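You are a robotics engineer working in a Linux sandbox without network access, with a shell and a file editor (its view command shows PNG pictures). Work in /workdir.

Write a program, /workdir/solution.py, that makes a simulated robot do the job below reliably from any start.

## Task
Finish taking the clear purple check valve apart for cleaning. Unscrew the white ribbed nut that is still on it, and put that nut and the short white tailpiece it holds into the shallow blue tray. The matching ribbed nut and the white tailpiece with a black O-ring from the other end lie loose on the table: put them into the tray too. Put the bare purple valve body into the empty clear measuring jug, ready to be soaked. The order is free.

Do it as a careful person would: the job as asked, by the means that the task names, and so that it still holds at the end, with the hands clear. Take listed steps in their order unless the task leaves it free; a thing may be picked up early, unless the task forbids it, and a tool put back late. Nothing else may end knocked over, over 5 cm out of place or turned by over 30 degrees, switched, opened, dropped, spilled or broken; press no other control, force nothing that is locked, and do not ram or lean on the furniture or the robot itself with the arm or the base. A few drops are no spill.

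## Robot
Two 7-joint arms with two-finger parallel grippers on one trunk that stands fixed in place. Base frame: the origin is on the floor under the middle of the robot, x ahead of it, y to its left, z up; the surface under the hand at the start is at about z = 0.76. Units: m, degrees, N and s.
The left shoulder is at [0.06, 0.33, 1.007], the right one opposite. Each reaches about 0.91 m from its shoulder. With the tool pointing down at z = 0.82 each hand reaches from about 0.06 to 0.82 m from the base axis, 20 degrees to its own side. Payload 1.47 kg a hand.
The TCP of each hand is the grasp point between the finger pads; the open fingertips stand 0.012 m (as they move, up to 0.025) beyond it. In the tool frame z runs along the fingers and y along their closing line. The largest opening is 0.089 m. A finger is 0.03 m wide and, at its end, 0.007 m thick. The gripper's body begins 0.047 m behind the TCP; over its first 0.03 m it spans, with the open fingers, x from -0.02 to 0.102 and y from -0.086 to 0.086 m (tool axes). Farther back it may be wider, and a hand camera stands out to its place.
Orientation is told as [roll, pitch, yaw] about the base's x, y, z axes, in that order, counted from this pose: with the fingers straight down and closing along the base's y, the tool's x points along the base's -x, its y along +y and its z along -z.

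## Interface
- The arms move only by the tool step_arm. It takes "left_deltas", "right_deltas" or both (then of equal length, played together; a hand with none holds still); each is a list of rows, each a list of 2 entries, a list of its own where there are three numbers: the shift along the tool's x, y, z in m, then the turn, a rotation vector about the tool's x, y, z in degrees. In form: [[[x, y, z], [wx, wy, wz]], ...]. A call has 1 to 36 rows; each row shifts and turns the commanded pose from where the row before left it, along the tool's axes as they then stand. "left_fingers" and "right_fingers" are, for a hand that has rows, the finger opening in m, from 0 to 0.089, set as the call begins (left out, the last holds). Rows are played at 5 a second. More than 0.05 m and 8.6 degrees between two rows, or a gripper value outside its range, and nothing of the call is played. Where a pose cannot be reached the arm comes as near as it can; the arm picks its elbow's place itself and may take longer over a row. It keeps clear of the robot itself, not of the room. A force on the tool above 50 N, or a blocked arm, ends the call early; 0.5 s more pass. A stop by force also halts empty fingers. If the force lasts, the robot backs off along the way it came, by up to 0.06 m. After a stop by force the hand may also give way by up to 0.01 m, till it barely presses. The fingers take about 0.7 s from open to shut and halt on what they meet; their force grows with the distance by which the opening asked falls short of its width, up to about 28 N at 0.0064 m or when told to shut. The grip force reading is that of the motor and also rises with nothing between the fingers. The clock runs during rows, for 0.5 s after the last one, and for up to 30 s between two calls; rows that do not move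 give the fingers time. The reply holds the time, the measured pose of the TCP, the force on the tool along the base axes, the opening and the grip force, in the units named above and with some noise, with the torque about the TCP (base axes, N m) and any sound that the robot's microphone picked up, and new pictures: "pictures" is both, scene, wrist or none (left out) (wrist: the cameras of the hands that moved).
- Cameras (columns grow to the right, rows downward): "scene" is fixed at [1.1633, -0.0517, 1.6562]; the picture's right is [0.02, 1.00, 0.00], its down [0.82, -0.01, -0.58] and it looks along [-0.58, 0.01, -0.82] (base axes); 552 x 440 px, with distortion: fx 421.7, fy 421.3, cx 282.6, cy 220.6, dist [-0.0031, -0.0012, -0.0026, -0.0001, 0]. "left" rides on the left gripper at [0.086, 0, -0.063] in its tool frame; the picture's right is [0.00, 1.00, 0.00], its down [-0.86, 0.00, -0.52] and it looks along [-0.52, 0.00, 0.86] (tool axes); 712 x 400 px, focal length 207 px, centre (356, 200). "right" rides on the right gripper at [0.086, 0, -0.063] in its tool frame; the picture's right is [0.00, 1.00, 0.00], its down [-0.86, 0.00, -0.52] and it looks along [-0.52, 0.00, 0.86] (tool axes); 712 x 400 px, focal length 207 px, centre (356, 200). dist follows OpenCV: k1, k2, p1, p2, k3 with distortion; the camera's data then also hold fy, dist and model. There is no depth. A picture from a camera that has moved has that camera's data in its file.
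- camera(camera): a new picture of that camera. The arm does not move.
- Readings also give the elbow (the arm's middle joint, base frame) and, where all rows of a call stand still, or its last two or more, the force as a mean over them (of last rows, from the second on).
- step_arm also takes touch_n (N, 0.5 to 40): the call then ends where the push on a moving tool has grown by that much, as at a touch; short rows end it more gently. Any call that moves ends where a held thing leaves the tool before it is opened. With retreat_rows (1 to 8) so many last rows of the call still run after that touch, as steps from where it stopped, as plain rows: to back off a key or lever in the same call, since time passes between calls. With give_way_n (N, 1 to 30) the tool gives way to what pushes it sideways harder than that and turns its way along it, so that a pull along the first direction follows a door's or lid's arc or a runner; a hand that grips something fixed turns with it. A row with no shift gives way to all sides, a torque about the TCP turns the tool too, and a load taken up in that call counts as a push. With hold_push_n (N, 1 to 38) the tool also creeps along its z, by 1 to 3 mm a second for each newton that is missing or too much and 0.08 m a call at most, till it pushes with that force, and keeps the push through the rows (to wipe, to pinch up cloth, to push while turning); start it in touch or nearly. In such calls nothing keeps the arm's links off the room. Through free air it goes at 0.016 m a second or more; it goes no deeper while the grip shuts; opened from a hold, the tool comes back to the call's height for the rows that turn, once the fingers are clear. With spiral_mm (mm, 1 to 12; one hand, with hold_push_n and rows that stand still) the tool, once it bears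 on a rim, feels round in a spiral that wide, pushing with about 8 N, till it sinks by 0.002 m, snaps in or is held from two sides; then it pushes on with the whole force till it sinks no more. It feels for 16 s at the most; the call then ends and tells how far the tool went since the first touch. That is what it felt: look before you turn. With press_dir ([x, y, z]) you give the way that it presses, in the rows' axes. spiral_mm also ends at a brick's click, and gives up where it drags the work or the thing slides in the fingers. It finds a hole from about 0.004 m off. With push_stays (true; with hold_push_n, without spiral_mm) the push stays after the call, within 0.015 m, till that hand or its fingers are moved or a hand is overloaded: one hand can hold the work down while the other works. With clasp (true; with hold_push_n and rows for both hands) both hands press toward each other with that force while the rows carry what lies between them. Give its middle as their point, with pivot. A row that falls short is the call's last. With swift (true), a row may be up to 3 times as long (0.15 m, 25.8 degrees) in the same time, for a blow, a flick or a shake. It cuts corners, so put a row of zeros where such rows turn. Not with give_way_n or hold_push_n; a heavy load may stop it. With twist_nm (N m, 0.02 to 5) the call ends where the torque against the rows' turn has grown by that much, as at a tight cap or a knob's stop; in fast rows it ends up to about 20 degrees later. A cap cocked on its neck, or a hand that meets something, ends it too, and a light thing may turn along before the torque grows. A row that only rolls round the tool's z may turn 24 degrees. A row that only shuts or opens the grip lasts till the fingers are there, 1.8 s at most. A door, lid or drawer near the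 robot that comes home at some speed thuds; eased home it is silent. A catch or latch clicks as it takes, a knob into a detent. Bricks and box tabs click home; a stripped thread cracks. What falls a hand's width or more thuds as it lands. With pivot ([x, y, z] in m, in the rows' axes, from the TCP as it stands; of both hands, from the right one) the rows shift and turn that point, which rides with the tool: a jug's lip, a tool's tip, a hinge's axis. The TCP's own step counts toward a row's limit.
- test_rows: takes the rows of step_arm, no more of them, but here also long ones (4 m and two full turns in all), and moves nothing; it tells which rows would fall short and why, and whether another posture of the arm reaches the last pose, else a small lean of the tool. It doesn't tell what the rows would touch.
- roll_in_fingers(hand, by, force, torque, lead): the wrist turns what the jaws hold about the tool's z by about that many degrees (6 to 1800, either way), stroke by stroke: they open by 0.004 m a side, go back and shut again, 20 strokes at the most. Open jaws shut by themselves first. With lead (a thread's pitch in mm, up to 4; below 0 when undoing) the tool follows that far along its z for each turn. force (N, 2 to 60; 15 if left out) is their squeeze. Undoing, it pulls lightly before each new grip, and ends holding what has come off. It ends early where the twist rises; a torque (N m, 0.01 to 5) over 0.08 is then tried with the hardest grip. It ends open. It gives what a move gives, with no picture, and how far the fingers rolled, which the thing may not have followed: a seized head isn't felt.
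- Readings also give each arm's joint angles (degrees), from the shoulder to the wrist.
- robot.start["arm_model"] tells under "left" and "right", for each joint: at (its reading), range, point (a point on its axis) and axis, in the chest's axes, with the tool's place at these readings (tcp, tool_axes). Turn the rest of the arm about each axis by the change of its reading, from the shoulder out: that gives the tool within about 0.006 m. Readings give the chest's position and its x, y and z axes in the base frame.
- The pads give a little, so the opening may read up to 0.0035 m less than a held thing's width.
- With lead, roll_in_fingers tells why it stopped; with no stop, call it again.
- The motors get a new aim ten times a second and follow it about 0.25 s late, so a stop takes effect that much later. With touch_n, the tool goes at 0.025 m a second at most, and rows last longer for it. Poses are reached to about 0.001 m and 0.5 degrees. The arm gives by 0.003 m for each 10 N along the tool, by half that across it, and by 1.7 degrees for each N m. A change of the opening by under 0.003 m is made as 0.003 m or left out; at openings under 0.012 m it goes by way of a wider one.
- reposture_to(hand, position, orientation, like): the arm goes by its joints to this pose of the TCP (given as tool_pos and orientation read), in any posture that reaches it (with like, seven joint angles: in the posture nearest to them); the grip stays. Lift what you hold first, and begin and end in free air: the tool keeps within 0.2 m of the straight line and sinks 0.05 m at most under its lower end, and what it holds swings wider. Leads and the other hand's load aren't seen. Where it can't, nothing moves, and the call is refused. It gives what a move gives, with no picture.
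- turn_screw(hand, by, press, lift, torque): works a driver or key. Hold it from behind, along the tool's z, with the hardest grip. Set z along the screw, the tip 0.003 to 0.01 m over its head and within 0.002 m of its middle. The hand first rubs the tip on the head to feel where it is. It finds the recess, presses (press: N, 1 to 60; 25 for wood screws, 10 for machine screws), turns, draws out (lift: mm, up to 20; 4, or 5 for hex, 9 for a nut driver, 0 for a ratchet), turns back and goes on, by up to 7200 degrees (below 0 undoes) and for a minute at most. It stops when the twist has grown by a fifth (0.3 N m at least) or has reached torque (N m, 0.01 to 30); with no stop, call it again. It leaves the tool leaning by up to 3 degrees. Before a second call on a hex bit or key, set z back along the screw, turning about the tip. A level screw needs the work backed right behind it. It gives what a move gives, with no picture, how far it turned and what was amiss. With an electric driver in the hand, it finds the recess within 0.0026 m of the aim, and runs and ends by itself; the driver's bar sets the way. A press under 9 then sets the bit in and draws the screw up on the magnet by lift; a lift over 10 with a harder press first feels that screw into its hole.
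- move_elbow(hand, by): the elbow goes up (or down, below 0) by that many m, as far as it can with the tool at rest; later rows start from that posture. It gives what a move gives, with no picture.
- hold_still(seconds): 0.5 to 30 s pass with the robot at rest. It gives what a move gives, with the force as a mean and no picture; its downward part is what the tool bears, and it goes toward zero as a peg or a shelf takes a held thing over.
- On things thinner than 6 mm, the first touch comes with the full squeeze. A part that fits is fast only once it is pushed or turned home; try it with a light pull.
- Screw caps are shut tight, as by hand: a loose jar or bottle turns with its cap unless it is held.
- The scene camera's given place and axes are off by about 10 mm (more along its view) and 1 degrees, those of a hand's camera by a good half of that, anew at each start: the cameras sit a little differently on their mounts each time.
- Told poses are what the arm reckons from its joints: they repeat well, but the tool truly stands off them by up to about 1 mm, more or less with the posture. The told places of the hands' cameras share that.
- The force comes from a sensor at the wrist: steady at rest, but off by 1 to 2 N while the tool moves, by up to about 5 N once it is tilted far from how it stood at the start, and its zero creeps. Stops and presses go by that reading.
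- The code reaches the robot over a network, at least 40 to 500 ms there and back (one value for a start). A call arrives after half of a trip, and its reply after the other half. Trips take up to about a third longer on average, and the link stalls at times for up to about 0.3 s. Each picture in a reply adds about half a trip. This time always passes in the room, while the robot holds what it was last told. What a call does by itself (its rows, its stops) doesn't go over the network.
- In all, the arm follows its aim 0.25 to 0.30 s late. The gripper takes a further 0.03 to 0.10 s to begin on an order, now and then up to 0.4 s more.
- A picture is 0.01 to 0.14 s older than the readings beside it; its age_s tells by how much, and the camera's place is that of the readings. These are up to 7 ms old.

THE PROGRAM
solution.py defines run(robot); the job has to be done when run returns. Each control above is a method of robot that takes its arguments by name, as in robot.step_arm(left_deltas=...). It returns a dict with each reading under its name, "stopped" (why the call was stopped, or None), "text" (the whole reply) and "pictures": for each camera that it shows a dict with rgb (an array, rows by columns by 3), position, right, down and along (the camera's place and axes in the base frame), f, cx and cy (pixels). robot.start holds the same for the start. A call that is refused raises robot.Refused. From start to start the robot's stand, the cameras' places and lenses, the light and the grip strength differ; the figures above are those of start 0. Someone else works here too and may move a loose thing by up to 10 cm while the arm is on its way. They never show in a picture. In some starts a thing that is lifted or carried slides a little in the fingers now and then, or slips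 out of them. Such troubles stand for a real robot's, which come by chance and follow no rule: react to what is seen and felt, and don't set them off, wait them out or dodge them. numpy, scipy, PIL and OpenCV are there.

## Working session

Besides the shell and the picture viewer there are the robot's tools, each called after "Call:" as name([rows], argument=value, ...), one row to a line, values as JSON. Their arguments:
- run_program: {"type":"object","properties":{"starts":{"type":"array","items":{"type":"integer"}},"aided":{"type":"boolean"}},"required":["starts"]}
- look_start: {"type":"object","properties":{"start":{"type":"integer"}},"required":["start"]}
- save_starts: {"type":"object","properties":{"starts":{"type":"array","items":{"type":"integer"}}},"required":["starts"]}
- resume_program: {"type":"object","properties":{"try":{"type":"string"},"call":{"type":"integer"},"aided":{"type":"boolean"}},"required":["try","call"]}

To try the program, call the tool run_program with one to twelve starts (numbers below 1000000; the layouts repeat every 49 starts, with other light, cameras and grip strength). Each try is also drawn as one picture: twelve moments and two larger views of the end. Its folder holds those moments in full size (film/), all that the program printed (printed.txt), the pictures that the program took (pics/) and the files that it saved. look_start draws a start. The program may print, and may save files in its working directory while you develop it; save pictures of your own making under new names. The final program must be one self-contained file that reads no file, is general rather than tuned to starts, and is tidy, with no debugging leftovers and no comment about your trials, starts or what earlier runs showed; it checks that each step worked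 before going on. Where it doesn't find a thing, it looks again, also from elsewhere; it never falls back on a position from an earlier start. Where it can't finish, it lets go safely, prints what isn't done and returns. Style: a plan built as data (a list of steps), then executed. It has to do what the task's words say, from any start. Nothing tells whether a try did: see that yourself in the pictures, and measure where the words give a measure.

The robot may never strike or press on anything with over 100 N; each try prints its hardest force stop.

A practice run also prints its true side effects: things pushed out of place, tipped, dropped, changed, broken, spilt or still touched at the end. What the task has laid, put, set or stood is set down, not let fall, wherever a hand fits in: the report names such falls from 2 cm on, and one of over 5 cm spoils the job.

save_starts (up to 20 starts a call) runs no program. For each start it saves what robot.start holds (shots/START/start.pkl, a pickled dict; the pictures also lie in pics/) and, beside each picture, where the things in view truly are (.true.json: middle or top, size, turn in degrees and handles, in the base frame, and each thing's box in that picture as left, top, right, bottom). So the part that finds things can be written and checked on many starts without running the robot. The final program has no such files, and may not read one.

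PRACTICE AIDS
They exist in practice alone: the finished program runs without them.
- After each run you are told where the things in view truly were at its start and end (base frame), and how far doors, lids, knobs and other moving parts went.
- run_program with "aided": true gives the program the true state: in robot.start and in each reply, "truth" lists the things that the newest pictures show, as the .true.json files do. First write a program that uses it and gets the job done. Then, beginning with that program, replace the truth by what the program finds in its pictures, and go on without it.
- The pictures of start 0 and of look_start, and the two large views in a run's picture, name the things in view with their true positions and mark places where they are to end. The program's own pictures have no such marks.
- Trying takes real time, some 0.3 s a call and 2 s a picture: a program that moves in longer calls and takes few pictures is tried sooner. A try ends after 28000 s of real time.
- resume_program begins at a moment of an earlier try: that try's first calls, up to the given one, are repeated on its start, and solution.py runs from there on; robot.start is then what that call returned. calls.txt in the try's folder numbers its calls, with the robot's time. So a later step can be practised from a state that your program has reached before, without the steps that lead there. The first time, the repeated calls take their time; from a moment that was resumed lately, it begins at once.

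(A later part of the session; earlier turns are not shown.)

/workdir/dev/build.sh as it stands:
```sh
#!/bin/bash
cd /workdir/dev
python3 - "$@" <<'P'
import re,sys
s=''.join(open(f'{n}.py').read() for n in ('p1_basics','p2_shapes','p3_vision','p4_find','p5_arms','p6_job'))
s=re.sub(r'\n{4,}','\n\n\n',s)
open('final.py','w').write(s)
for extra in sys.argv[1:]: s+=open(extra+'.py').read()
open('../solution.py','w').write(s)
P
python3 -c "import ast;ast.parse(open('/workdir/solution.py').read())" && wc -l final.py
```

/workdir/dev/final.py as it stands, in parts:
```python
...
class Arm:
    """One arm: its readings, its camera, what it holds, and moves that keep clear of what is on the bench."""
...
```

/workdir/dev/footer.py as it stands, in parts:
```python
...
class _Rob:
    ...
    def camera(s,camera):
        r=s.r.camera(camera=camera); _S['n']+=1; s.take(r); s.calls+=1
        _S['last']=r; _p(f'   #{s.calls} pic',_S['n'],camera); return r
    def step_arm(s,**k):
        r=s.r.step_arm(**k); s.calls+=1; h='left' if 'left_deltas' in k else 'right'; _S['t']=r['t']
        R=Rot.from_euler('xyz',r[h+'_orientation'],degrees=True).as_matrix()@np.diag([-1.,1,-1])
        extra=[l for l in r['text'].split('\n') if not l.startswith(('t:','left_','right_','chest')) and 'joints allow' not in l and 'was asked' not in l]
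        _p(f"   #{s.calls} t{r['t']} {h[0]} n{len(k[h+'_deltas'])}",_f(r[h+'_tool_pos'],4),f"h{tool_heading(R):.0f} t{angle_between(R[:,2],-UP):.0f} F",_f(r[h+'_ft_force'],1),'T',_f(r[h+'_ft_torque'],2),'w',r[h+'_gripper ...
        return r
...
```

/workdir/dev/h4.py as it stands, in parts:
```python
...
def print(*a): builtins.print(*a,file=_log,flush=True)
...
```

Call:
resume_program(try="runs/019_start22", call=108, aided=true)

```text
start 22: the program ran to its end; ended at 220 s after 1 calls; force stops 0; side effects: valve is still touched; outlet nut is still touched; picture: runs/021_start22/film.png
truly, at the start (base frame, m): clear check valve middle [0.624, 0.05, 0.791], turned -24.0 degrees; outlet tailpiece middle [0.591, -0.023, 0.791], turned 156.0 degrees; blue parts tray middle [0.54, -0.15, 0.77], turned -90.0 degrees; inlet tailpiece middle [0.45, 0.05, 0.776], turned -90.0 degrees; parts tray top [0.54, -0.15, 0.764], turned -90.0 degrees; inlet union nut middle [0.42, -0.05, 0.774], turned -90.0 degrees; measuring jug middle [0.865, 0.0, 0.832], turned 0.0 degrees; inlet o-ring middle [0.45, 0.05, 0.791], turned -90.0 degrees
truly, at the end (base frame, m): clear check valve middle [0.5, 0.059, 0.824], turned 6.0 degrees; outlet tailpiece middle [0.499, 0.062, 0.904], turned 103.0 degrees; blue parts tray middle [0.54, -0.15, 0.77], turned -90.0 degrees; inlet tailpiece middle [0.506, -0.207, 0.78], turned -89.0 degrees; parts tray top [0.54, -0.15, 0.764], turned -90.0 degrees; inlet union nut middle [0.562, -0.183, 0.778], turned -116.0 degrees; measuring jug middle [0.865, 0.0, 0.832], turned 0.0 degrees; outlet union nut middle [0.52, -0.132, 0.799], turned 18.0 degrees; inlet o-ring middle [0.506, -0.207, 0.795], turned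 -89.0 degrees; red desk sign middle [0.746, -0.179, 0.807], turned -106.0 degrees; desk sign back leaf middle [0.765, -0.185, 0.807], turned to 0.0 degrees (shut -20.0, open 0.0); long pipe stub middle [0.8, -0.411, 0.777], turned 91.0 degrees
truly, parts that move: desk sign back leaf turns from -20 (shut) to 0 (open) degrees: 0 at the start, 0 to 0 on the way, 0 at the end
```

Call:
resume_program(try="runs/019_start22", call=110, aided=true)

```text
start 22: the program ran to its end; ended at 224 s after 1 calls; force stops 0; side effects: valve is still touched; picture: runs/022_start22/film.png
truly, at the start (base frame, m): clear check valve middle [0.624, 0.05, 0.791], turned -24.0 degrees; outlet tailpiece middle [0.591, -0.023, 0.791], turned 156.0 degrees; blue parts tray middle [0.54, -0.15, 0.77], turned -90.0 degrees; inlet tailpiece middle [0.45, 0.05, 0.776], turned -90.0 degrees; parts tray top [0.54, -0.15, 0.764], turned -90.0 degrees; inlet union nut middle [0.42, -0.05, 0.774], turned -90.0 degrees; measuring jug middle [0.865, 0.0, 0.832], turned 0.0 degrees; inlet o-ring middle [0.45, 0.05, 0.791], turned -90.0 degrees
truly, at the end (base frame, m): clear check valve middle [0.5, 0.059, 0.824], turned 6.0 degrees; outlet tailpiece middle [0.499, 0.062, 0.904], turned 103.0 degrees; blue parts tray middle [0.545, -0.149, 0.77], turned -89.0 degrees; inlet tailpiece middle [0.522, -0.21, 0.78], turned -95.0 degrees; parts tray top [0.545, -0.149, 0.764], turned -89.0 degrees; inlet union nut middle [0.571, -0.18, 0.778], turned -116.0 degrees; measuring jug middle [0.865, 0.0, 0.832], turned 0.0 degrees; outlet union nut middle [0.52, -0.132, 0.778], turned 18.0 degrees; inlet o-ring middle [0.522, -0.21, 0.795], turned -95.0 degrees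; red desk sign middle [0.746, -0.179, 0.807], turned -106.0 degrees; desk sign back leaf middle [0.765, -0.185, 0.807], turned to 0.0 degrees (shut -20.0, open 0.0); long pipe stub middle [0.8, -0.411, 0.777], turned 91.0 degrees
truly, parts that move: desk sign back leaf turns from -20 (shut) to 0 (open) degrees: 0 at the start, 0 to 0 on the way, 0 at the end
```

```bash
cd /workdir; cat > solution.py <<'P'
def run(robot):
    def tell(tag):
        r=robot.camera(camera='right'); T={t['name']:t for t in r['truth']}
        print(tag,[(n[:9],T[n]['centre']) for n in ('inlet tailpiece','outlet union nut','blue parts tray') if n in T])
    tell('start')
    for k in range(7):
        r=robot.step_arm(right_deltas=[[[0,0,0.0015],[0,0,0]]]*2,touch_n=3)
        tell(f"{r['right_tool_pos']} {r['right_ft_force']}")
    r=robot.step_arm(right_deltas=[[[0,0,0],[0,0,0]]],right_fingers=0.0672)
    tell('open')
P
```

```text
(no output)
```

Call:
resume_program(try="runs/019_start22", call=108, aided=true)

```text
start 22: the program ran to its end; ended at 234 s after 17 calls; force stops 0; side effects: valve is still touched; picture: runs/023_start22/film.png
truly, at the start (base frame, m): clear check valve middle [0.624, 0.05, 0.791], turned -24.0 degrees; outlet tailpiece middle [0.591, -0.023, 0.791], turned 156.0 degrees; blue parts tray middle [0.54, -0.15, 0.77], turned -90.0 degrees; inlet tailpiece middle [0.45, 0.05, 0.776], turned -90.0 degrees; parts tray top [0.54, -0.15, 0.764], turned -90.0 degrees; inlet union nut middle [0.42, -0.05, 0.774], turned -90.0 degrees; measuring jug middle [0.865, 0.0, 0.832], turned 0.0 degrees; inlet o-ring middle [0.45, 0.05, 0.791], turned -90.0 degrees
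truly, at the end (base frame, m): clear check valve middle [0.5, 0.059, 0.824], turned 6.0 degrees; outlet tailpiece middle [0.499, 0.062, 0.904], turned 103.0 degrees; blue parts tray middle [0.54, -0.15, 0.77], turned -90.0 degrees; inlet tailpiece middle [0.506, -0.207, 0.78], turned -89.0 degrees; parts tray top [0.54, -0.15, 0.764], turned -90.0 degrees; inlet union nut middle [0.562, -0.183, 0.778], turned -116.0 degrees; measuring jug middle [0.865, 0.0, 0.832], turned 0.0 degrees; outlet union nut middle [0.52, -0.132, 0.778], turned 18.0 degrees; inlet o-ring middle [0.506, -0.207, 0.795], turned -89.0 degrees; red desk sign middle [0.746, -0.179, 0.807], turned -106.0 degrees; desk sign back leaf middle [0.765, -0.185, 0.807], turned to 0.0 degrees (shut -20.0, open 0.0); long pipe stub middle [0.8, -0.411, 0.777], turned 91.0 degrees
truly, parts that move: desk sign back leaf turns from -20 (shut) to 0 (open) degrees: 0 at the start, 0 to 0 on the way, 0 at the end
start [('inlet tai', [0.506, -0.207, 0.78]), ('outlet un', [0.52, -0.132, 0.799]), ('blue part', [0.54, -0.15, 0.77])]
[0.5215, -0.1327, 0.805] [0.2, -0.4, -0.2] [('inlet tai', [0.506, -0.207, 0.78]), ('outlet un', [0.52, -0.132, 0.795]), ('blue part', [0.54, -0.15, 0.77])]
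[0.5216, -0.1327, 0.8029] [0.2, -0.7, -0.4] [('inlet tai', [0.506, -0.207, 0.78]), ('outlet un', [0.52, -0.132, 0.793]), ('blue part', [0.54, -0.15, 0.77])]
[0.5217, -0.1325, 0.7996] [0.0, -0.9, -0.3] [('inlet tai', [0.506, -0.207, 0.78]), ('outlet un', [0.52, -0.132, 0.79]), ('blue part', [0.54, -0.15, 0.77])]
[0.5215, -0.1327, 0.7964] [0.4, -1.0, 0.3] [('inlet tai', [0.506, -0.207, 0.78]), ('outlet un', [0.52, -0.132, 0.786]), ('blue part', [0.54, -0.15, 0.77])]
[0.5216, -0.1326, 0.7933] [0.2, -0.6, 0.4] [('inlet tai', [0.506, -0.207, 0.78]), ('outlet un', [0.52, -0.132, 0.783]), ('blue part', [0.54, -0.15, 0.77])]
[0.5215, -0.1325, 0.7908] [-0.1, -0.8, 0.1] [('inlet tai', [0.506, -0.207, 0.78]), ('outlet un', [0.52, -0.132, 0.781]), ('blue part', [0.54, -0.15, 0.77])]
[0.5218, -0.1323, 0.7887] [-0.6, -1.3, 3.1] [('inlet tai', [0.506, -0.207, 0.78]), ('outlet un', [0.521, -0.132, 0.779]), ('blue part', [0.54, -0.15, 0.77])]
open [('inlet tai', [0.506, -0.207, 0.78]), ('outlet un', [0.52, -0.132, 0.778]), ('blue part', [0.54, -0.15, 0.77])]
```

```bash
cd /workdir; cp /tmp/keep.py solution.py; for r in runs/018_start0 runs/019_start21; do echo == $r; sed -n '/STEP the left camera/,/STEP the right camera/p' $r/log.txt | cut -c1-170 | head -60; done; grep -l "moved blue parts tray" runs/*/log.txt
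```

```text
== runs/018_start0
STEP the left camera is calibrated t=0 cpu=1
   #2 t5.3 r n16 [0.3000 -0.4005 1.1008] h60 t0 F [0.4 0.0 0.0] T [0.00 0.06 0.00] w 0.0888 [22 -49 -21 130 -16 96 -54]  
   take its parking place cost 0.00 room 328.0
   #3 t11.7 l n28 [0.6002 -0.1377 0.9269] h39 t15 F [0.0 0.3 -0.5] T [-0.04 -0.03 -0.01] w 0.0888 [50 63 -16 30 -1 86 82]  
   take a viewpoint cost 0.20 room 134.1
   #4 pic 2 left
   #5 t14.2 l n7 [0.5456 -0.1311 0.9180] h-11 t35 F [1.9 0.4 -0.5] T [-0.06 0.19 -0.05] w 0.0888 [66 27 -22 103 -25 25 58]  
   take a viewpoint cost 0.00 room 121.5
   #6 pic 3 left
   #7 t17.0 l n9 [0.5870 -0.1018 0.8315] h-77 t31 F [2.1 -0.7 0.9] T [0.15 0.29 -0.14] w 0.0888 [6 43 35 98 -2 23 -46]  
   take a viewpoint cost 0.00 room 35.0
      moved blue parts tray [0.59, -0.15, 0.77] -> [0.56, -0.198, 0.77] 0
   #8 pic 4 left
   #9 t19.3 l n6 [0.5931 -0.1454 0.9266] h-121 t15 F [0.2 -0.5 0.6] T [0.08 0.02 -0.01] w 0.0888 [29 66 34 28 -16 88 -78]  
   take a viewpoint cost 0.20 room 132.7
   #10 pic 5 left
      calibrate [-5.1 -5.5 -7.5 2.9 -3.4 0.7] tray [0.589 -0.148 0.760] tilt 0 s=0.00 ERR [29.3 49.9 0.0] (0)
TROUBLE Trouble('the views of the tray do not agree')
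STEP the tray, the jug, the valve and its loose parts are found t=19.3 cpu=2
   #11 t24.0 l n17 [0.2997 0.3996 1.1000] h-60 t0 F [-0.1 -0.1 -0.1] T [0.01 -0.02 0.00] w 0.0888 [-28 -44 7 131 5 93 -83]  
   take its parking place cost 0.00 room 328.0
   #12 t26.9 r n10 [0.5729 -0.1730 1.0214] h54 t31 F [-0.6 -0.8 0.2] T [0.10 -0.07 0.01] w 0.0888 [44 -4 -32 121 28 43 -60]  
   take a viewpoint cost 0.00 room 225.1
   #13 pic 6 right
   see_all 
        tray [0.555 -0.204 0.760] tilt 0 s=1.00 ERR [-4.7 -6.3 0.0] (0)
        jug [0.907 0.007 0.760] tilt 0 s=0.75 ERR [7.4 7.1 0.0] (0)
        valve [0.680 0.056 0.791] tilt 90 s=0.62 ERR [6.5 6.5 0.0] (90)
        tailpiece [0.494 0.044 0.776] tilt 0 s=0.88 ERR [-5.9 -5.7 0.0] (0)
        nut [0.464 -0.056 0.774] tilt 0 s=0.86 ERR [-5.9 -6.0 0.5] (0)
        signs ['[0.80 -0.19]']
STEP the left camera is calibrated t=26.9 cpu=2
   #14 t30.4 r n10 [0.2995 -0.4010 1.0995] h60 t0 F [-0.3 0.0 0.4] T [0.01 -0.02 0.00] w 0.0888 [22 -50 -22 131 -16 96 -54]  
   take its parking place cost 0.00 room 328.0
   #15 t35.5 l n16 [0.5362 -0.1691 0.9274] h53 t15 F [-0.1 0.6 -0.8] T [-0.07 -0.04 -0.02] w 0.0888 [-116 -72 110 25 49 99 92]  
   take a viewpoint cost 0.60 room 115.5
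   #16 pic 7 left
   #17 t39.2 l n10 [0.5051 -0.1896 0.9173] h-17 t35 F [2.5 0.5 -0.3] T [-0.08 0.29 -0.10] w 0.0888 [-71 -60 106 96 56 38 7]  
   take a viewpoint cost 0.00 room 121.7
   #18 pic 8 left
   #19 t42.0 l n9 [0.5497 -0.1639 0.8321] h-82 t31 F [2.0 -0.7 1.2] T [0.18 0.28 -0.14] w 0.0888 [-109 -48 139 88 73 48 -86]  
   take a viewpoint cost 0.00 room 35.1
   #20 pic 9 left
   #21 t44.8 l n9 [0.5238 -0.1772 0.9269] h-147 t15 F [0.1 -0.6 1.0] T [0.10 -0.03 -0.02] w 0.0888 [-128 -64 142 29 47 98 -112]  
   take a viewpoint cost 0.60 room 132.1
   #22 pic 10 left
      calibrate [-2.3 -7.2 -6.6 -4.5 -7.5 5.4] tray [0.560 -0.198 0.760] tilt 0 s=0.95 ERR [-0.2 0.1 0.0] (0)
STEP the right camera is calibrated t=44.8 cpu=3
== runs/019_start21
STEP the left camera is calibrated t=0 cpu=1
   #2 t5.0 r n15 [0.3002 -0.4004 1.0994] h60 t0 F [0.2 -0.4 -0.4] T [0.07 0.03 0.00] w 0.0888 [10 -46 -16 131 -11 94 -61]  
   take its parking place cost 0.00 room 328.0
   #3 t12.2 l n31 [0.5948 -0.0871 0.9276] h62 t15 F [0.2 0.0 0.2] T [0.00 0.03 0.00] w 0.0888 [58 57 -37 44 15 87 96]  
   take a viewpoint cost 0.00 room 132.6
   #4 pic 2 left
   #5 t15.7 l n10 [0.5409 -0.0826 0.9180] h-9 t35 F [-0.3 0.1 0.2] T [-0.02 -0.03 0.01] w 0.0888 [84 25 -43 113 -12 20 49]  
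   take a viewpoint cost 0.00 room 121.5
   #6 pic 3 left
   #7 t19.4 l n9 [0.5808 -0.0527 0.8320] h-73 t31 F [-0.1 0.2 -0.1] T [-0.05 -0.04 0.02] w 0.0888 [10 34 26 107 21 20 -62]  
   take a viewpoint cost 0.00 room 35.0
      moved blue parts tray [0.59, -0.1, 0.77] -> [0.605, -0.175, 0.77] 0
   #8 pic 4 left
   #9 t22.9 l n9 [0.5878 -0.0947 0.9265] h-139 t15 F [0.1 0.0 0.0] T [-0.01 0.01 0.00] w 0.0888 [23 55 26 46 -6 85 -99]  
   take a viewpoint cost 0.00 room 133.8
   #10 pic 5 left
      calibrate [3.2 -10.7 -4.5 -0.8 -9.9 -2.1] tray [0.596 -0.104 0.760] tilt 0 s=0.00 ERR [-8.7 71.0 0.0] (0)
TROUBLE Trouble('the views of the tray do not agree')
STEP the tray, the jug, the valve and its loose parts are found t=22.9 cpu=1
   #11 t27.7 l n15 [0.2991 0.3988 1.1016] h-60 t0 F [-0.2 -0.1 0.1] T [0.00 -0.03 0.01] w 0.0888 [-15 -44 -0 131 -0 93 -76]  
   take its parking place cost 0.00 room 328.0
   #12 t30.8 r n10 [0.5718 -0.1267 1.0221] h59 t31 F [-0.2 -0.7 0.2] T [0.09 -0.03 0.01] w 0.0888 [28 -1 -13 118 30 44 -62]  
   take a viewpoint cost 0.00 room 225.0
   #13 pic 6 right
   see_all 
        tray [0.603 -0.182 0.760] tilt 0 s=1.00 ERR [-2.0 -6.9 0.0] (0)
        jug [0.901 0.057 0.760] tilt 0 s=0.99 ERR [0.6 7.1 0.0] (0)
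        valve [0.676 0.106 0.791] tilt 90 s=0.74 ERR [1.9 6.5 0.0] (90)
        tailpiece [0.500 0.093 0.776] tilt 0 s=0.88 ERR [-0.4 -6.8 0.0] (0)
        nut [0.469 -0.007 0.774] tilt 0 s=0.86 ERR [-1.0 -6.5 0.5] (0)
        signs ['[0.80 -0.14]']
STEP the left camera is calibrated t=30.8 cpu=2
   #14 t34.8 r n10 [0.2996 -0.3997 1.0980] h60 t0 F [0.1 -0.3 0.1] T [0.04 0.01 0.00] w 0.0888 [11 -47 -16 132 -11 94 -61]  
   take its parking place cost 0.00 room 328.0
   #15 t39.4 l n17 [0.5767 -0.1514 0.9244] h37 t15 F [-0.5 -0.6 0.0] T [0.05 -0.05 0.01] w 0.0888 [35 61 38 38 -48 89 95]  
   take a viewpoint cost 0.80 room 131.9
   #16 pic 7 left
   #17 t42.4 l n7 [0.5531 -0.1699 0.9187] h-13 t35 F [-0.3 -0.3 0.2] T [0.02 -0.04 0.03] w 0.0888 [16 40 45 90 -70 48 78]  
   take a viewpoint cost 0.00 room 121.6
   #18 pic 8 left
   #19 t46.0 l n9 [0.5952 -0.1418 0.8318] h-78 t31 F [0.0 0.1 0.2] T [-0.02 -0.01 0.02] w 0.0888 [-8 69 66 84 -57 40 -16]  
   take a viewpoint cost 0.00 room 35.0
   #20 pic 9 left
   #21 t48.9 l n6 [0.5702 -0.1601 0.9270] h-123 t15 F [-0.2 0.1 0.4] T [-0.01 -0.04 0.01] w 0.0888 [20 69 69 36 -47 90 -69]  
   take a viewpoint cost 0.80 room 132.1
   #22 pic 10 left
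      calibrate [0.7 -4.2 -4.8 -4.8 -12.1 0.7] tray [0.604 -0.175 0.760] tilt 0 s=0.98 ERR [-0.6 -0.4 0.0] (0)
STEP the right camera is calibrated t=48.9 cpu=2
runs/013_start1/log.txt
runs/014_start1/log.txt
runs/018_start0/log.txt
runs/019_start21/log.txt
runs/019_start22/log.txt
```

```bash
cd /workdir; grep -rh "left the tool\|slipped\|leaves the" runs/*/printed.txt runs/*/log.txt 2>/dev/null | cut -c1-260 | sort | uniq -c | sort -rn | head; grep -h "moved blue parts tray" runs/013_start1/log.txt runs/014_start1/log.txt; grep -h "STOP \[" runs/01[4-9]*/log.txt | sed 's/.*STOP//' | cut -c1-200 | sort | uniq -c | sort -rn | head; grep -h "\['" runs/01[89]*/log.txt | grep -v signs | sed "s/.*\['//" | cut -c1-160 | sed 's/[0-9.]\+/N/g' | sort | uniq -c | sort -rn | head
```

```text
      1      ['stopped in row 5 (right hand): the held thing left the tool; the commanded pose is now the measured one']
      moved blue parts tray [0.59, -0.1, 0.77] -> [0.528, -0.172, 0.77] 0
      moved blue parts tray [0.59, -0.1, 0.77] -> [0.681, -0.101, 0.77] 0
```

```bash
cd /workdir/dev; cat > faults.py <<'P'


# ================= DEV FAULTS
_rng=np.random.default_rng()
_F=dict(lift=-1,want=None,stale=None)
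_F.update(FAULT_CONFIG)
_hold=Arm.hold
def _h(arm,thing):
    _hold(arm,thing); _F['lift']+=1; _F['rows']=0
Arm.hold=_h
_ROWS={0:(1,16),1:(1,16),2:(1,20),4:(1,19),5:(1,14),6:(1,24)}   # lift 3 is the hold on the table
_play=Arm.play
def _pl(arm,rows,opening=None,touch=None):
    if arm.held and _F['lift']==_F['want'] and touch is None and opening is None:
        if 'at' not in _F: _F['at']=int(_rng.integers(*_ROWS[_F['want']]))
        left=_F['at']-_F['rows']; _F['rows']+=len(rows)
        if left<=len(rows):
            _F['want']=None
            _play(arm,rows[:max(left,1)])
            _p('FAULT drop',_d(arm.held)); print('FAULT drop',arm.held.shape.name,np.round(arm.held.p,2))
            Z=[[[0,0,0],[0,0,0]]]; h=arm.hand
            arm.robot.step_arm(**{h+'_deltas':Z,h+'_fingers':min(arm.width+0.012,0.089)})
            arm.robot.step_arm(**{h+'_deltas':Z,h+'_fingers':0.0})
            return _play(arm,Z)
    return _play(arm,rows,opening,touch)
Arm.play=_pl
_take=Arm.take
def _tk(arm,ways,what,*a):
    return _take(arm,ways,what,*a)
if _F.get('choices'): _F['want']=int(_rng.choice(_F['choices']))
P
cat > cfg.py <<'P'

FAULT_CONFIG=dict(choices=[0,1,2,4,5,6])
P
./build.sh footer cfg faults
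```

```text
1488 final.py
```

Call:
run_program(starts=[27,28,29,30,31,32,33,34,35,36], aided=true)

```text
start 27: the program ran to its end; ended at 317 s after 156 calls; force stops 0; side effects: none; picture: runs/024_start27/film.png
truly, at the start (base frame, m): clear check valve middle [0.624, 0.1, 0.791], turned -24.0 degrees; outlet tailpiece middle [0.591, 0.027, 0.791], turned 156.0 degrees; blue parts tray middle [0.54, -0.1, 0.77], turned -90.0 degrees; inlet tailpiece middle [0.45, 0.1, 0.776], turned -90.0 degrees; parts tray top [0.54, -0.1, 0.764], turned -90.0 degrees; inlet union nut middle [0.42, 0.0, 0.774], turned -90.0 degrees; measuring jug middle [0.865, 0.05, 0.832], turned 0.0 degrees; inlet o-ring middle [0.45, 0.1, 0.791], turned -90.0 degrees
truly, at the end (base frame, m): clear check valve middle [0.853, 0.05, 0.827], turned 50.0 degrees; outlet tailpiece middle [0.569, -0.049, 0.78], turned 114.0 degrees; blue parts tray middle [0.54, -0.101, 0.77], turned -90.0 degrees; inlet tailpiece middle [0.508, -0.158, 0.78], turned -92.0 degrees; parts tray top [0.54, -0.101, 0.764], turned -90.0 degrees; inlet union nut middle [0.564, -0.135, 0.778], turned -116.0 degrees; measuring jug middle [0.865, 0.05, 0.832], turned 0.0 degrees; grey tailpiece middle [0.56, -0.54, 0.82], turned 90.0 degrees; grey union nut middle [0.56, -0.54, 0.801], turned -90.0 degrees; grey pipe union middle [0.56, -0.54, 0.782], turned -90.0 degrees; inlet o-ring middle [0.508, -0.158, 0.795], turned -92.0 degrees
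truly, parts that move: desk sign back leaf turns from -20 (shut) to 0 (open) degrees: 0 at the start, 0 to 0 on the way, 0 at the end; valve flap turns from 0 (shut) to 50 (open) degrees: -0 at the start, -0 to -0 on the way, -0 at the end
Done.

start 28: the program ran to its end; ended at 309 s after 173 calls; force stops 0; side effects: none; picture: runs/024_start28/film.png
truly, at the start (base frame, m): clear check valve middle [0.624, 0.05, 0.791], turned -24.0 degrees; outlet tailpiece middle [0.591, -0.023, 0.791], turned 156.0 degrees; blue parts tray middle [0.54, -0.15, 0.77], turned -90.0 degrees; inlet tailpiece middle [0.45, 0.05, 0.776], turned -90.0 degrees; parts tray top [0.54, -0.15, 0.764], turned -90.0 degrees; inlet union nut middle [0.42, -0.05, 0.774], turned -90.0 degrees; measuring jug middle [0.865, 0.0, 0.832], turned 0.0 degrees; inlet o-ring middle [0.45, 0.05, 0.791], turned -90.0 degrees
truly, at the end (base frame, m): clear check valve middle [0.85, -0.004, 0.827], turned 45.0 degrees; outlet tailpiece middle [0.567, -0.097, 0.78], turned 99.0 degrees; blue parts tray middle [0.54, -0.15, 0.77], turned -90.0 degrees; inlet tailpiece middle [0.509, -0.208, 0.78], turned -94.0 degrees; parts tray top [0.54, -0.15, 0.764], turned -90.0 degrees; inlet union nut middle [0.563, -0.182, 0.778], turned -53.0 degrees; measuring jug middle [0.865, 0.0, 0.832], turned 0.0 degrees; inlet o-ring middle [0.509, -0.208, 0.795], turned -94.0 degrees; grey tailpiece middle [0.56, -0.59, 0.82], turned 90.0 degrees; grey union nut middle [0.56, -0.59, 0.801], turned -90.0 degrees
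truly, parts that move: desk sign back leaf turns from -20 (shut) to 0 (open) degrees: 0 at the start, 0 to 0 on the way, 0 at the end; valve flap turns from 0 (shut) to 50 (open) degrees: -0 at the start, -0 to -0 on the way, -0 at the end
FAULT drop nut [ 0.42 -0.05  0.78]
Trouble on the way to "every nut that is off the valve lies in the tray": the right arm fell short of its aim
Done.

start 29: the program ran to its end; ended at 342 s after 190 calls; force stops 0; side effects: none; picture: runs/024_start29/film.png
truly, at the start (base frame, m): clear check valve middle [0.624, 0.15, 0.791], turned -24.0 degrees; outlet tailpiece middle [0.591, 0.077, 0.791], turned 156.0 degrees; blue parts tray middle [0.54, -0.05, 0.77], turned -90.0 degrees; inlet tailpiece middle [0.45, 0.15, 0.776], turned -90.0 degrees; parts tray top [0.54, -0.05, 0.764], turned -90.0 degrees; inlet union nut middle [0.42, 0.05, 0.774], turned -90.0 degrees; measuring jug middle [0.865, 0.1, 0.832], turned 0.0 degrees; inlet o-ring middle [0.45, 0.15, 0.791], turned -90.0 degrees; outlet union nut middle [0.599, 0.094, 0.791], turned -24.0 degrees
truly, at the end (base frame, m): clear check valve middle [0.849, 0.1, 0.827], turned -179.0 degrees; outlet tailpiece middle [0.559, -0.005, 0.78], turned 106.0 degrees; blue parts tray middle [0.535, -0.057, 0.77], turned -88.0 degrees; inlet tailpiece middle [0.505, -0.114, 0.78], turned -88.0 degrees; parts tray top [0.535, -0.057, 0.764], turned -88.0 degrees; inlet union nut middle [0.559, -0.086, 0.778], turned -114.0 degrees; measuring jug middle [0.865, 0.1, 0.832], turned 0.0 degrees; grey tailpiece middle [0.56, -0.49, 0.82], turned 90.0 degrees; grey union nut middle [0.56, -0.49, 0.801], turned -90.0 degrees; grey pipe union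 middle [0.56, -0.49, 0.782], turned -90.0 degrees
truly, parts that move: desk sign back leaf turns from -20 (shut) to 0 (open) degrees: 0 at the start, 0 to 0 on the way, 0 at the end; valve flap turns from 0 (shut) to 50 (open) degrees: -0 at the start, -0 to 47.3 on the way, 47.3 at the end
FAULT drop valve body [0.72 0.14 0.91]
Trouble on the way to "the bare body is in the jug": the valve body slipped out of the fingers
Done.

start 30: the program ran to its end; ended at 336 s after 155 calls; force stops 0; side effects: none; picture: runs/024_start30/film.png
truly, at the start (base frame, m): clear check valve middle [0.624, 0.1, 0.791], turned -24.0 degrees; outlet tailpiece middle [0.591, 0.027, 0.791], turned 156.0 degrees; blue parts tray middle [0.54, -0.1, 0.77], turned -90.0 degrees; inlet tailpiece middle [0.45, 0.1, 0.776], turned -90.0 degrees; parts tray top [0.54, -0.1, 0.764], turned -90.0 degrees; inlet union nut middle [0.42, 0.0, 0.774], turned -90.0 degrees; measuring jug middle [0.865, 0.05, 0.832], turned 0.0 degrees; inlet o-ring middle [0.45, 0.1, 0.791], turned -90.0 degrees; outlet union nut middle [0.599, 0.044, 0.791], turned -24.0 degrees
truly, at the end (base frame, m): clear check valve middle [0.855, 0.046, 0.827], turned 50.0 degrees; outlet tailpiece middle [0.569, -0.046, 0.78], turned 77.0 degrees; blue parts tray middle [0.54, -0.1, 0.77], turned -90.0 degrees; inlet tailpiece middle [0.507, -0.156, 0.78], turned -92.0 degrees; parts tray top [0.54, -0.1, 0.764], turned -90.0 degrees; inlet union nut middle [0.562, -0.132, 0.778], turned -116.0 degrees; measuring jug middle [0.865, 0.05, 0.832], turned 0.0 degrees; grey tailpiece middle [0.56, -0.54, 0.82], turned 90.0 degrees; grey union nut middle [0.56, -0.54, 0.801],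 turned -90.0 degrees; grey pipe union middle [0.56, -0.54, 0.782], turned -90.0 degrees; inlet o-ring middle [0.507, -0.156, 0.795], turned -92.0 degrees
truly, parts that move: desk sign back leaf turns from -20 (shut) to 0 (open) degrees: 0 at the start, 0 to 0 on the way, 0 at the end; valve flap turns from 0 (shut) to 50 (open) degrees: -0 at the start, -0 to -0 on the way, -0 at the end
Done.

start 31: the program ran to its end; ended at 629 s after 339 calls; force stops 0; side effects: valve/outlet tail on the floor; outlet ring on the floor; picture: runs/024_start31/film.png
truly, at the start (base frame, m): clear check valve middle [0.624, 0.05, 0.791], turned -24.0 degrees; outlet tailpiece middle [0.591, -0.023, 0.791], turned 156.0 degrees; blue parts tray middle [0.54, -0.15, 0.77], turned -90.0 degrees; inlet tailpiece middle [0.45, 0.05, 0.776], turned -90.0 degrees; parts tray top [0.54, -0.15, 0.764], turned -90.0 degrees; inlet union nut middle [0.42, -0.05, 0.774], turned -90.0 degrees; measuring jug middle [0.865, 0.0, 0.832], turned 0.0 degrees; inlet o-ring middle [0.45, 0.05, 0.791], turned -90.0 degrees
truly, at the end (base frame, m): 
truly, parts that move: desk sign back leaf turns from -20 (shut) to 0 (open) degrees: 0 at the start, 0 to 0 on the way, 0 at the end; valve flap turns from 0 (shut) to 50 (open) degrees: -0 at the start, -0 to 50 on the way, 44.2 at the end
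Trouble on the way to "the tailpiece is lifted off and laid in the tray": the valve body with its tailpiece is not where it was seen
Trouble on the way to "every tailpiece that is off the valve lies in the tray": the tailpiece is no longer where it was
Trouble on the way to "every tailpiece that is off the valve lies in the tray": the tailpiece is no longer where it was
Trouble on the way to "every tailpiece that is off the valve lies in the tray": the tailpiece is no longer where it was
Trouble on the way to "every tailpiece that is off the valve lies in the tray": the tailpiece is no longer where it was
Trouble on the way to "every tailpiece that is off the valve lies in the tray": the tailpiece is no longer where it was
Trouble on the way to "every tailpiece that is off the valve lies in the tray": the tailpiece is no longer where it was
Trouble on the way to "every tailpiece that is off the valve lies in the tray": the tailpiece is no longer where it was
Trouble on the way to "every tailpiece that is off the valve lies in the tray": the tailpiece is no longer where it was
Trouble on the way to "every tailpiece that is off the valve lies in the tray": the tailpiece is no longer where it was
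Trouble on the way to "the bare body is in the jug": the left arm has no clear way to the inside of the jug
Trouble on the way to "the bare body is in the jug": the left arm has no clear way to the inside of the jug
FAULT drop valve body [0.72 0.05 0.89]
Trouble on the way to "the bare body is in the jug": the left arm has no clear way to the inside of the jug
Trouble on the way to "the bare body is in the jug": the valve body is not where it was seen
Not done: the tray, the jug, the valve and its loose parts are found
Not done: every tailpiece that is off the valve lies in the tray
Not done: the valve stands on its bare end
Not done: the bare body is in the jug

start 32: the program ran to its end; ended at 305 s after 168 calls; force stops 0; side effects: none; picture: runs/024_start32/film.png
truly, at the start (base frame, m): clear check valve middle [0.624, 0.15, 0.791], turned -24.0 degrees; outlet tailpiece middle [0.591, 0.077, 0.791], turned 156.0 degrees; blue parts tray middle [0.54, -0.05, 0.77], turned -90.0 degrees; inlet tailpiece middle [0.45, 0.15, 0.776], turned -90.0 degrees; parts tray top [0.54, -0.05, 0.764], turned -90.0 degrees; inlet union nut middle [0.42, 0.05, 0.774], turned -90.0 degrees; measuring jug middle [0.865, 0.1, 0.832], turned 0.0 degrees; inlet o-ring middle [0.45, 0.15, 0.791], turned -90.0 degrees
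truly, at the end (base frame, m): clear check valve middle [0.848, 0.101, 0.827], turned 43.0 degrees; outlet tailpiece middle [0.568, 0.003, 0.78], turned 112.0 degrees; blue parts tray middle [0.54, -0.05, 0.77], turned -90.0 degrees; inlet tailpiece middle [0.507, -0.107, 0.78], turned -92.0 degrees; parts tray top [0.54, -0.05, 0.764], turned -90.0 degrees; inlet union nut middle [0.562, -0.081, 0.778], turned -115.0 degrees; measuring jug middle [0.865, 0.1, 0.832], turned 0.0 degrees; grey tailpiece middle [0.56, -0.49, 0.82], turned 90.0 degrees; grey union nut middle [0.56, -0.49, 0.801], turned -90.0 degrees; grey pipe union middle [0.56, -0.49, 0.782], turned -90.0 degrees
truly, parts that move: desk sign back leaf turns from -20 (shut) to 0 (open) degrees: 0 at the start, 0 to 0 on the way, 0 at the end; valve flap turns from 0 (shut) to 50 (open) degrees: -0 at the start, -0 to -0 on the way, -0 at the end
FAULT drop tailpiece [0.47 0.08 0.83]
Trouble on the way to "every tailpiece that is off the valve lies in the tray": the tailpiece slipped out of the fingers
Done.

start 33: the program ran to its end; ended at 325 s after 170 calls; force stops 0; side effects: none; picture: runs/024_start33/film.png
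truly, at the start (base frame, m): clear check valve middle [0.624, 0.1, 0.791], turned -24.0 degrees; outlet tailpiece middle [0.591, 0.027, 0.791], turned 156.0 degrees; blue parts tray middle [0.54, -0.1, 0.77], turned -90.0 degrees; inlet tailpiece middle [0.45, 0.1, 0.776], turned -90.0 degrees; parts tray top [0.54, -0.1, 0.764], turned -90.0 degrees; inlet union nut middle [0.42, 0.0, 0.774], turned -90.0 degrees; measuring jug middle [0.865, 0.05, 0.832], turned 0.0 degrees; inlet o-ring middle [0.45, 0.1, 0.791], turned -90.0 degrees
truly, at the end (base frame, m): clear check valve middle [0.853, 0.051, 0.827], turned 39.0 degrees; outlet tailpiece middle [0.569, -0.047, 0.78], turned 110.0 degrees; blue parts tray middle [0.54, -0.1, 0.77], turned -90.0 degrees; inlet tailpiece middle [0.509, -0.159, 0.78], turned -92.0 degrees; parts tray top [0.54, -0.1, 0.764], turned -90.0 degrees; inlet union nut middle [0.563, -0.135, 0.778], turned -118.0 degrees; measuring jug middle [0.865, 0.05, 0.832], turned 0.0 degrees; grey tailpiece middle [0.56, -0.54, 0.82], turned 90.0 degrees; grey union nut middle [0.56, -0.54, 0.801], turned -90.0 degrees; grey pipe union middle [0.56, -0.54, 0.782], turned -90.0 degrees; inlet o-ring middle [0.509, -0.159, 0.795], turned -92.0 degrees
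truly, parts that move: desk sign back leaf turns from -20 (shut) to 0 (open) degrees: 0 at the start, 0 to 0 on the way, 0 at the end; valve flap turns from 0 (shut) to 50 (open) degrees: -0 at the start, -0 to -0 on the way, -0 at the end
FAULT drop valve [0.62 0.1  0.84]
Trouble on the way to "the valve stands on its bare end": the valve slipped out of the fingers
Done.

start 34: the program ran to its end; ended at 321 s after 170 calls; force stops 0; side effects: none; picture: runs/024_start34/film.png
truly, at the start (base frame, m): clear check valve middle [0.624, 0.05, 0.791], turned -24.0 degrees; outlet tailpiece middle [0.591, -0.023, 0.791], turned 156.0 degrees; blue parts tray middle [0.54, -0.15, 0.77], turned -90.0 degrees; inlet tailpiece middle [0.45, 0.05, 0.776], turned -90.0 degrees; parts tray top [0.54, -0.15, 0.764], turned -90.0 degrees; inlet union nut middle [0.42, -0.05, 0.774], turned -90.0 degrees; measuring jug middle [0.865, 0.0, 0.832], turned 0.0 degrees; inlet o-ring middle [0.45, 0.05, 0.791], turned -90.0 degrees
truly, at the end (base frame, m): clear check valve middle [0.85, -0.002, 0.827], turned 28.0 degrees; outlet tailpiece middle [0.57, -0.098, 0.78], turned 112.0 degrees; blue parts tray middle [0.541, -0.15, 0.77], turned -90.0 degrees; inlet tailpiece middle [0.512, -0.202, 0.78], turned -82.0 degrees; parts tray top [0.541, -0.15, 0.764], turned -90.0 degrees; inlet union nut middle [0.565, -0.18, 0.778], turned -116.0 degrees; measuring jug middle [0.865, 0.0, 0.832], turned 0.0 degrees; grey tailpiece middle [0.56, -0.59, 0.82], turned 90.0 degrees; grey union nut middle [0.56, -0.59, 0.801], turned -90.0 degrees; grey pipe union middle [0.56, -0.59, 0.782], turned -90.0 degrees
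truly, parts that move: desk sign back leaf turns from -20 (shut) to 0 (open) degrees: 0 at the start, 0 to 0 on the way, 0 at the end; valve flap turns from 0 (shut) to 50 (open) degrees: -0 at the start, -0 to -0 on the way, -0 at the end
FAULT drop tailpiece [ 0.49 -0.13  0.83]
Trouble on the way to "every tailpiece that is off the valve lies in the tray": the tailpiece slipped out of the fingers
Done.

start 35: the program ran to its end; ended at 635 s after 372 calls; force stops 0; side effects: none; picture: runs/024_start35/film.png
truly, at the start (base frame, m): clear check valve middle [0.624, 0.15, 0.791], turned -24.0 degrees; outlet tailpiece middle [0.591, 0.077, 0.791], turned 156.0 degrees; blue parts tray middle [0.54, -0.05, 0.77], turned -90.0 degrees; inlet tailpiece middle [0.45, 0.15, 0.776], turned -90.0 degrees; parts tray top [0.54, -0.05, 0.764], turned -90.0 degrees; inlet union nut middle [0.42, 0.05, 0.774], turned -90.0 degrees; measuring jug middle [0.865, 0.1, 0.832], turned 0.0 degrees; inlet o-ring middle [0.45, 0.15, 0.791], turned -90.0 degrees
truly, at the end (base frame, m): clear check valve middle [0.848, 0.103, 0.827], turned 17.0 degrees; outlet tailpiece middle [0.36, 0.066, 0.776], turned -33.0 degrees; blue parts tray middle [0.54, -0.05, 0.77], turned -90.0 degrees; inlet tailpiece middle [0.507, -0.109, 0.78], turned -89.0 degrees; parts tray top [0.54, -0.05, 0.764], turned -90.0 degrees; inlet union nut middle [0.561, -0.083, 0.778], turned -116.0 degrees; measuring jug middle [0.865, 0.1, 0.832], turned 0.0 degrees; grey tailpiece middle [0.56, -0.49, 0.82], turned 90.0 degrees; grey union nut middle [0.56, -0.49, 0.801], turned -90.0 degrees; grey pipe union middle [0.56, -0.49, 0.782], turned -90.0 degrees
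truly, parts that move: desk sign back leaf turns from -20 (shut) to 0 (open) degrees: 0 at the start, 0 to 0 on the way, 0 at the end; valve flap turns from 0 (shut) to 50 (open) degrees: -0 at the start, -0 to -0 on the way, -0 at the end
y to "every nut that is off the valve lies in the tray": the nut is no longer where it was
Trouble on the way to "every nut that is off the valve lies in the tray": the nut is no longer where it was
Trouble on the way to "every nut that is off the valve lies in the tray": the nut is no longer where it was
Trouble on the way to "every nut that is off the valve lies in the tray": the nut is no longer where it was
Trouble on the way to "every nut that is off the valve lies in the tray": the nut is no longer where it was
Trouble on the way to "every nut that is off the valve lies in the tray": the nut is no longer where it was
Trouble on the way to "every nut that is off the valve lies in the tray": the nut is no longer where it was
Trouble on the way to "every nut that is off the valve lies in the tray": the nut is no longer where it was
Trouble on the way to "every nut that is off the valve lies in the tray": the nut is no longer where it was
Trouble on the way to "the tailpiece is lifted off and laid in the tray": the right arm has no clear way to a place in the tray
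Trouble on the way to "every tailpiece that is off the valve lies in the tray": the right arm has no clear way to a place in the tray
Trouble on the way to "every tailpiece that is off the valve lies in the tray": the right arm has no clear way to a place in the tray
Trouble on the way to "every tailpiece that is off the valve lies in the tray": the right arm has no clear way to a place in the tray
Trouble on the way to "every tailpiece that is off the valve lies in the tray": the right arm has no clear way to a place in the tray
Trouble on the way to "every tailpiece that is off the valve lies in the tray": the right arm has no clear way to a place in the tray
Trouble on the way to "every tailpiece that is off the valve lies in the tray": the right arm has no clear way to a place in the tray
Trouble on the way to "every tailpiece that is off the valve lies in the tray": the right arm has no clear way to a place in the tray
Trouble on the way to "every tailpiece that is off the valve lies in the tray": the right arm has no clear way to a place in the tray
Trouble on the way to "every tailpiece that is off the valve lies in the tray": the right arm has no clear way to a place in the tray
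Trouble on the way to "the bare body is in the jug": the jug is no longer where it was
Not done: every tailpiece that is off the valve lies in the tray
Not done: every nut that is off the valve lies in the tray

start 36: the program ran to its end; ended at 290 s after 169 calls; force stops 0; side effects: none; picture: runs/024_start36/film.png
truly, at the start (base frame, m): clear check valve middle [0.624, 0.1, 0.791], turned -24.0 degrees; outlet tailpiece middle [0.591, 0.027, 0.791], turned 156.0 degrees; blue parts tray middle [0.54, -0.1, 0.77], turned -90.0 degrees; inlet tailpiece middle [0.45, 0.1, 0.776], turned -90.0 degrees; parts tray top [0.54, -0.1, 0.764], turned -90.0 degrees; inlet union nut middle [0.42, 0.0, 0.774], turned -90.0 degrees; measuring jug middle [0.865, 0.05, 0.832], turned 0.0 degrees; inlet o-ring middle [0.45, 0.1, 0.791], turned -90.0 degrees
truly, at the end (base frame, m): clear check valve middle [0.852, 0.042, 0.827], turned 49.0 degrees; outlet tailpiece middle [0.568, -0.046, 0.78], turned 110.0 degrees; blue parts tray middle [0.54, -0.1, 0.77], turned -90.0 degrees; inlet tailpiece middle [0.507, -0.157, 0.78], turned -92.0 degrees; parts tray top [0.54, -0.1, 0.764], turned -90.0 degrees; inlet union nut middle [0.563, -0.132, 0.778], turned -116.0 degrees; measuring jug middle [0.865, 0.05, 0.832], turned 0.0 degrees; grey tailpiece middle [0.56, -0.54, 0.82], turned 90.0 degrees; grey union nut middle [0.56, -0.54, 0.801], turned -90.0 degrees; grey pipe union middle [0.56, -0.54, 0.782], turned -90.0 degrees; inlet o-ring middle [0.507, -0.157, 0.795], turned -92.0 degrees
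truly, parts that move: desk sign back leaf turns from -20 (shut) to 0 (open) degrees: 0 at the start, 0 to 0 on the way, 0 at the end; valve flap turns from 0 (shut) to 50 (open) degrees: -0 at the start, -0 to -0 on the way, -0 at the end
FAULT drop nut [0.42 0.   0.8 ]
Trouble on the way to "every nut that is off the valve lies in the tray": the nut slipped out of the fingers
Done.
```

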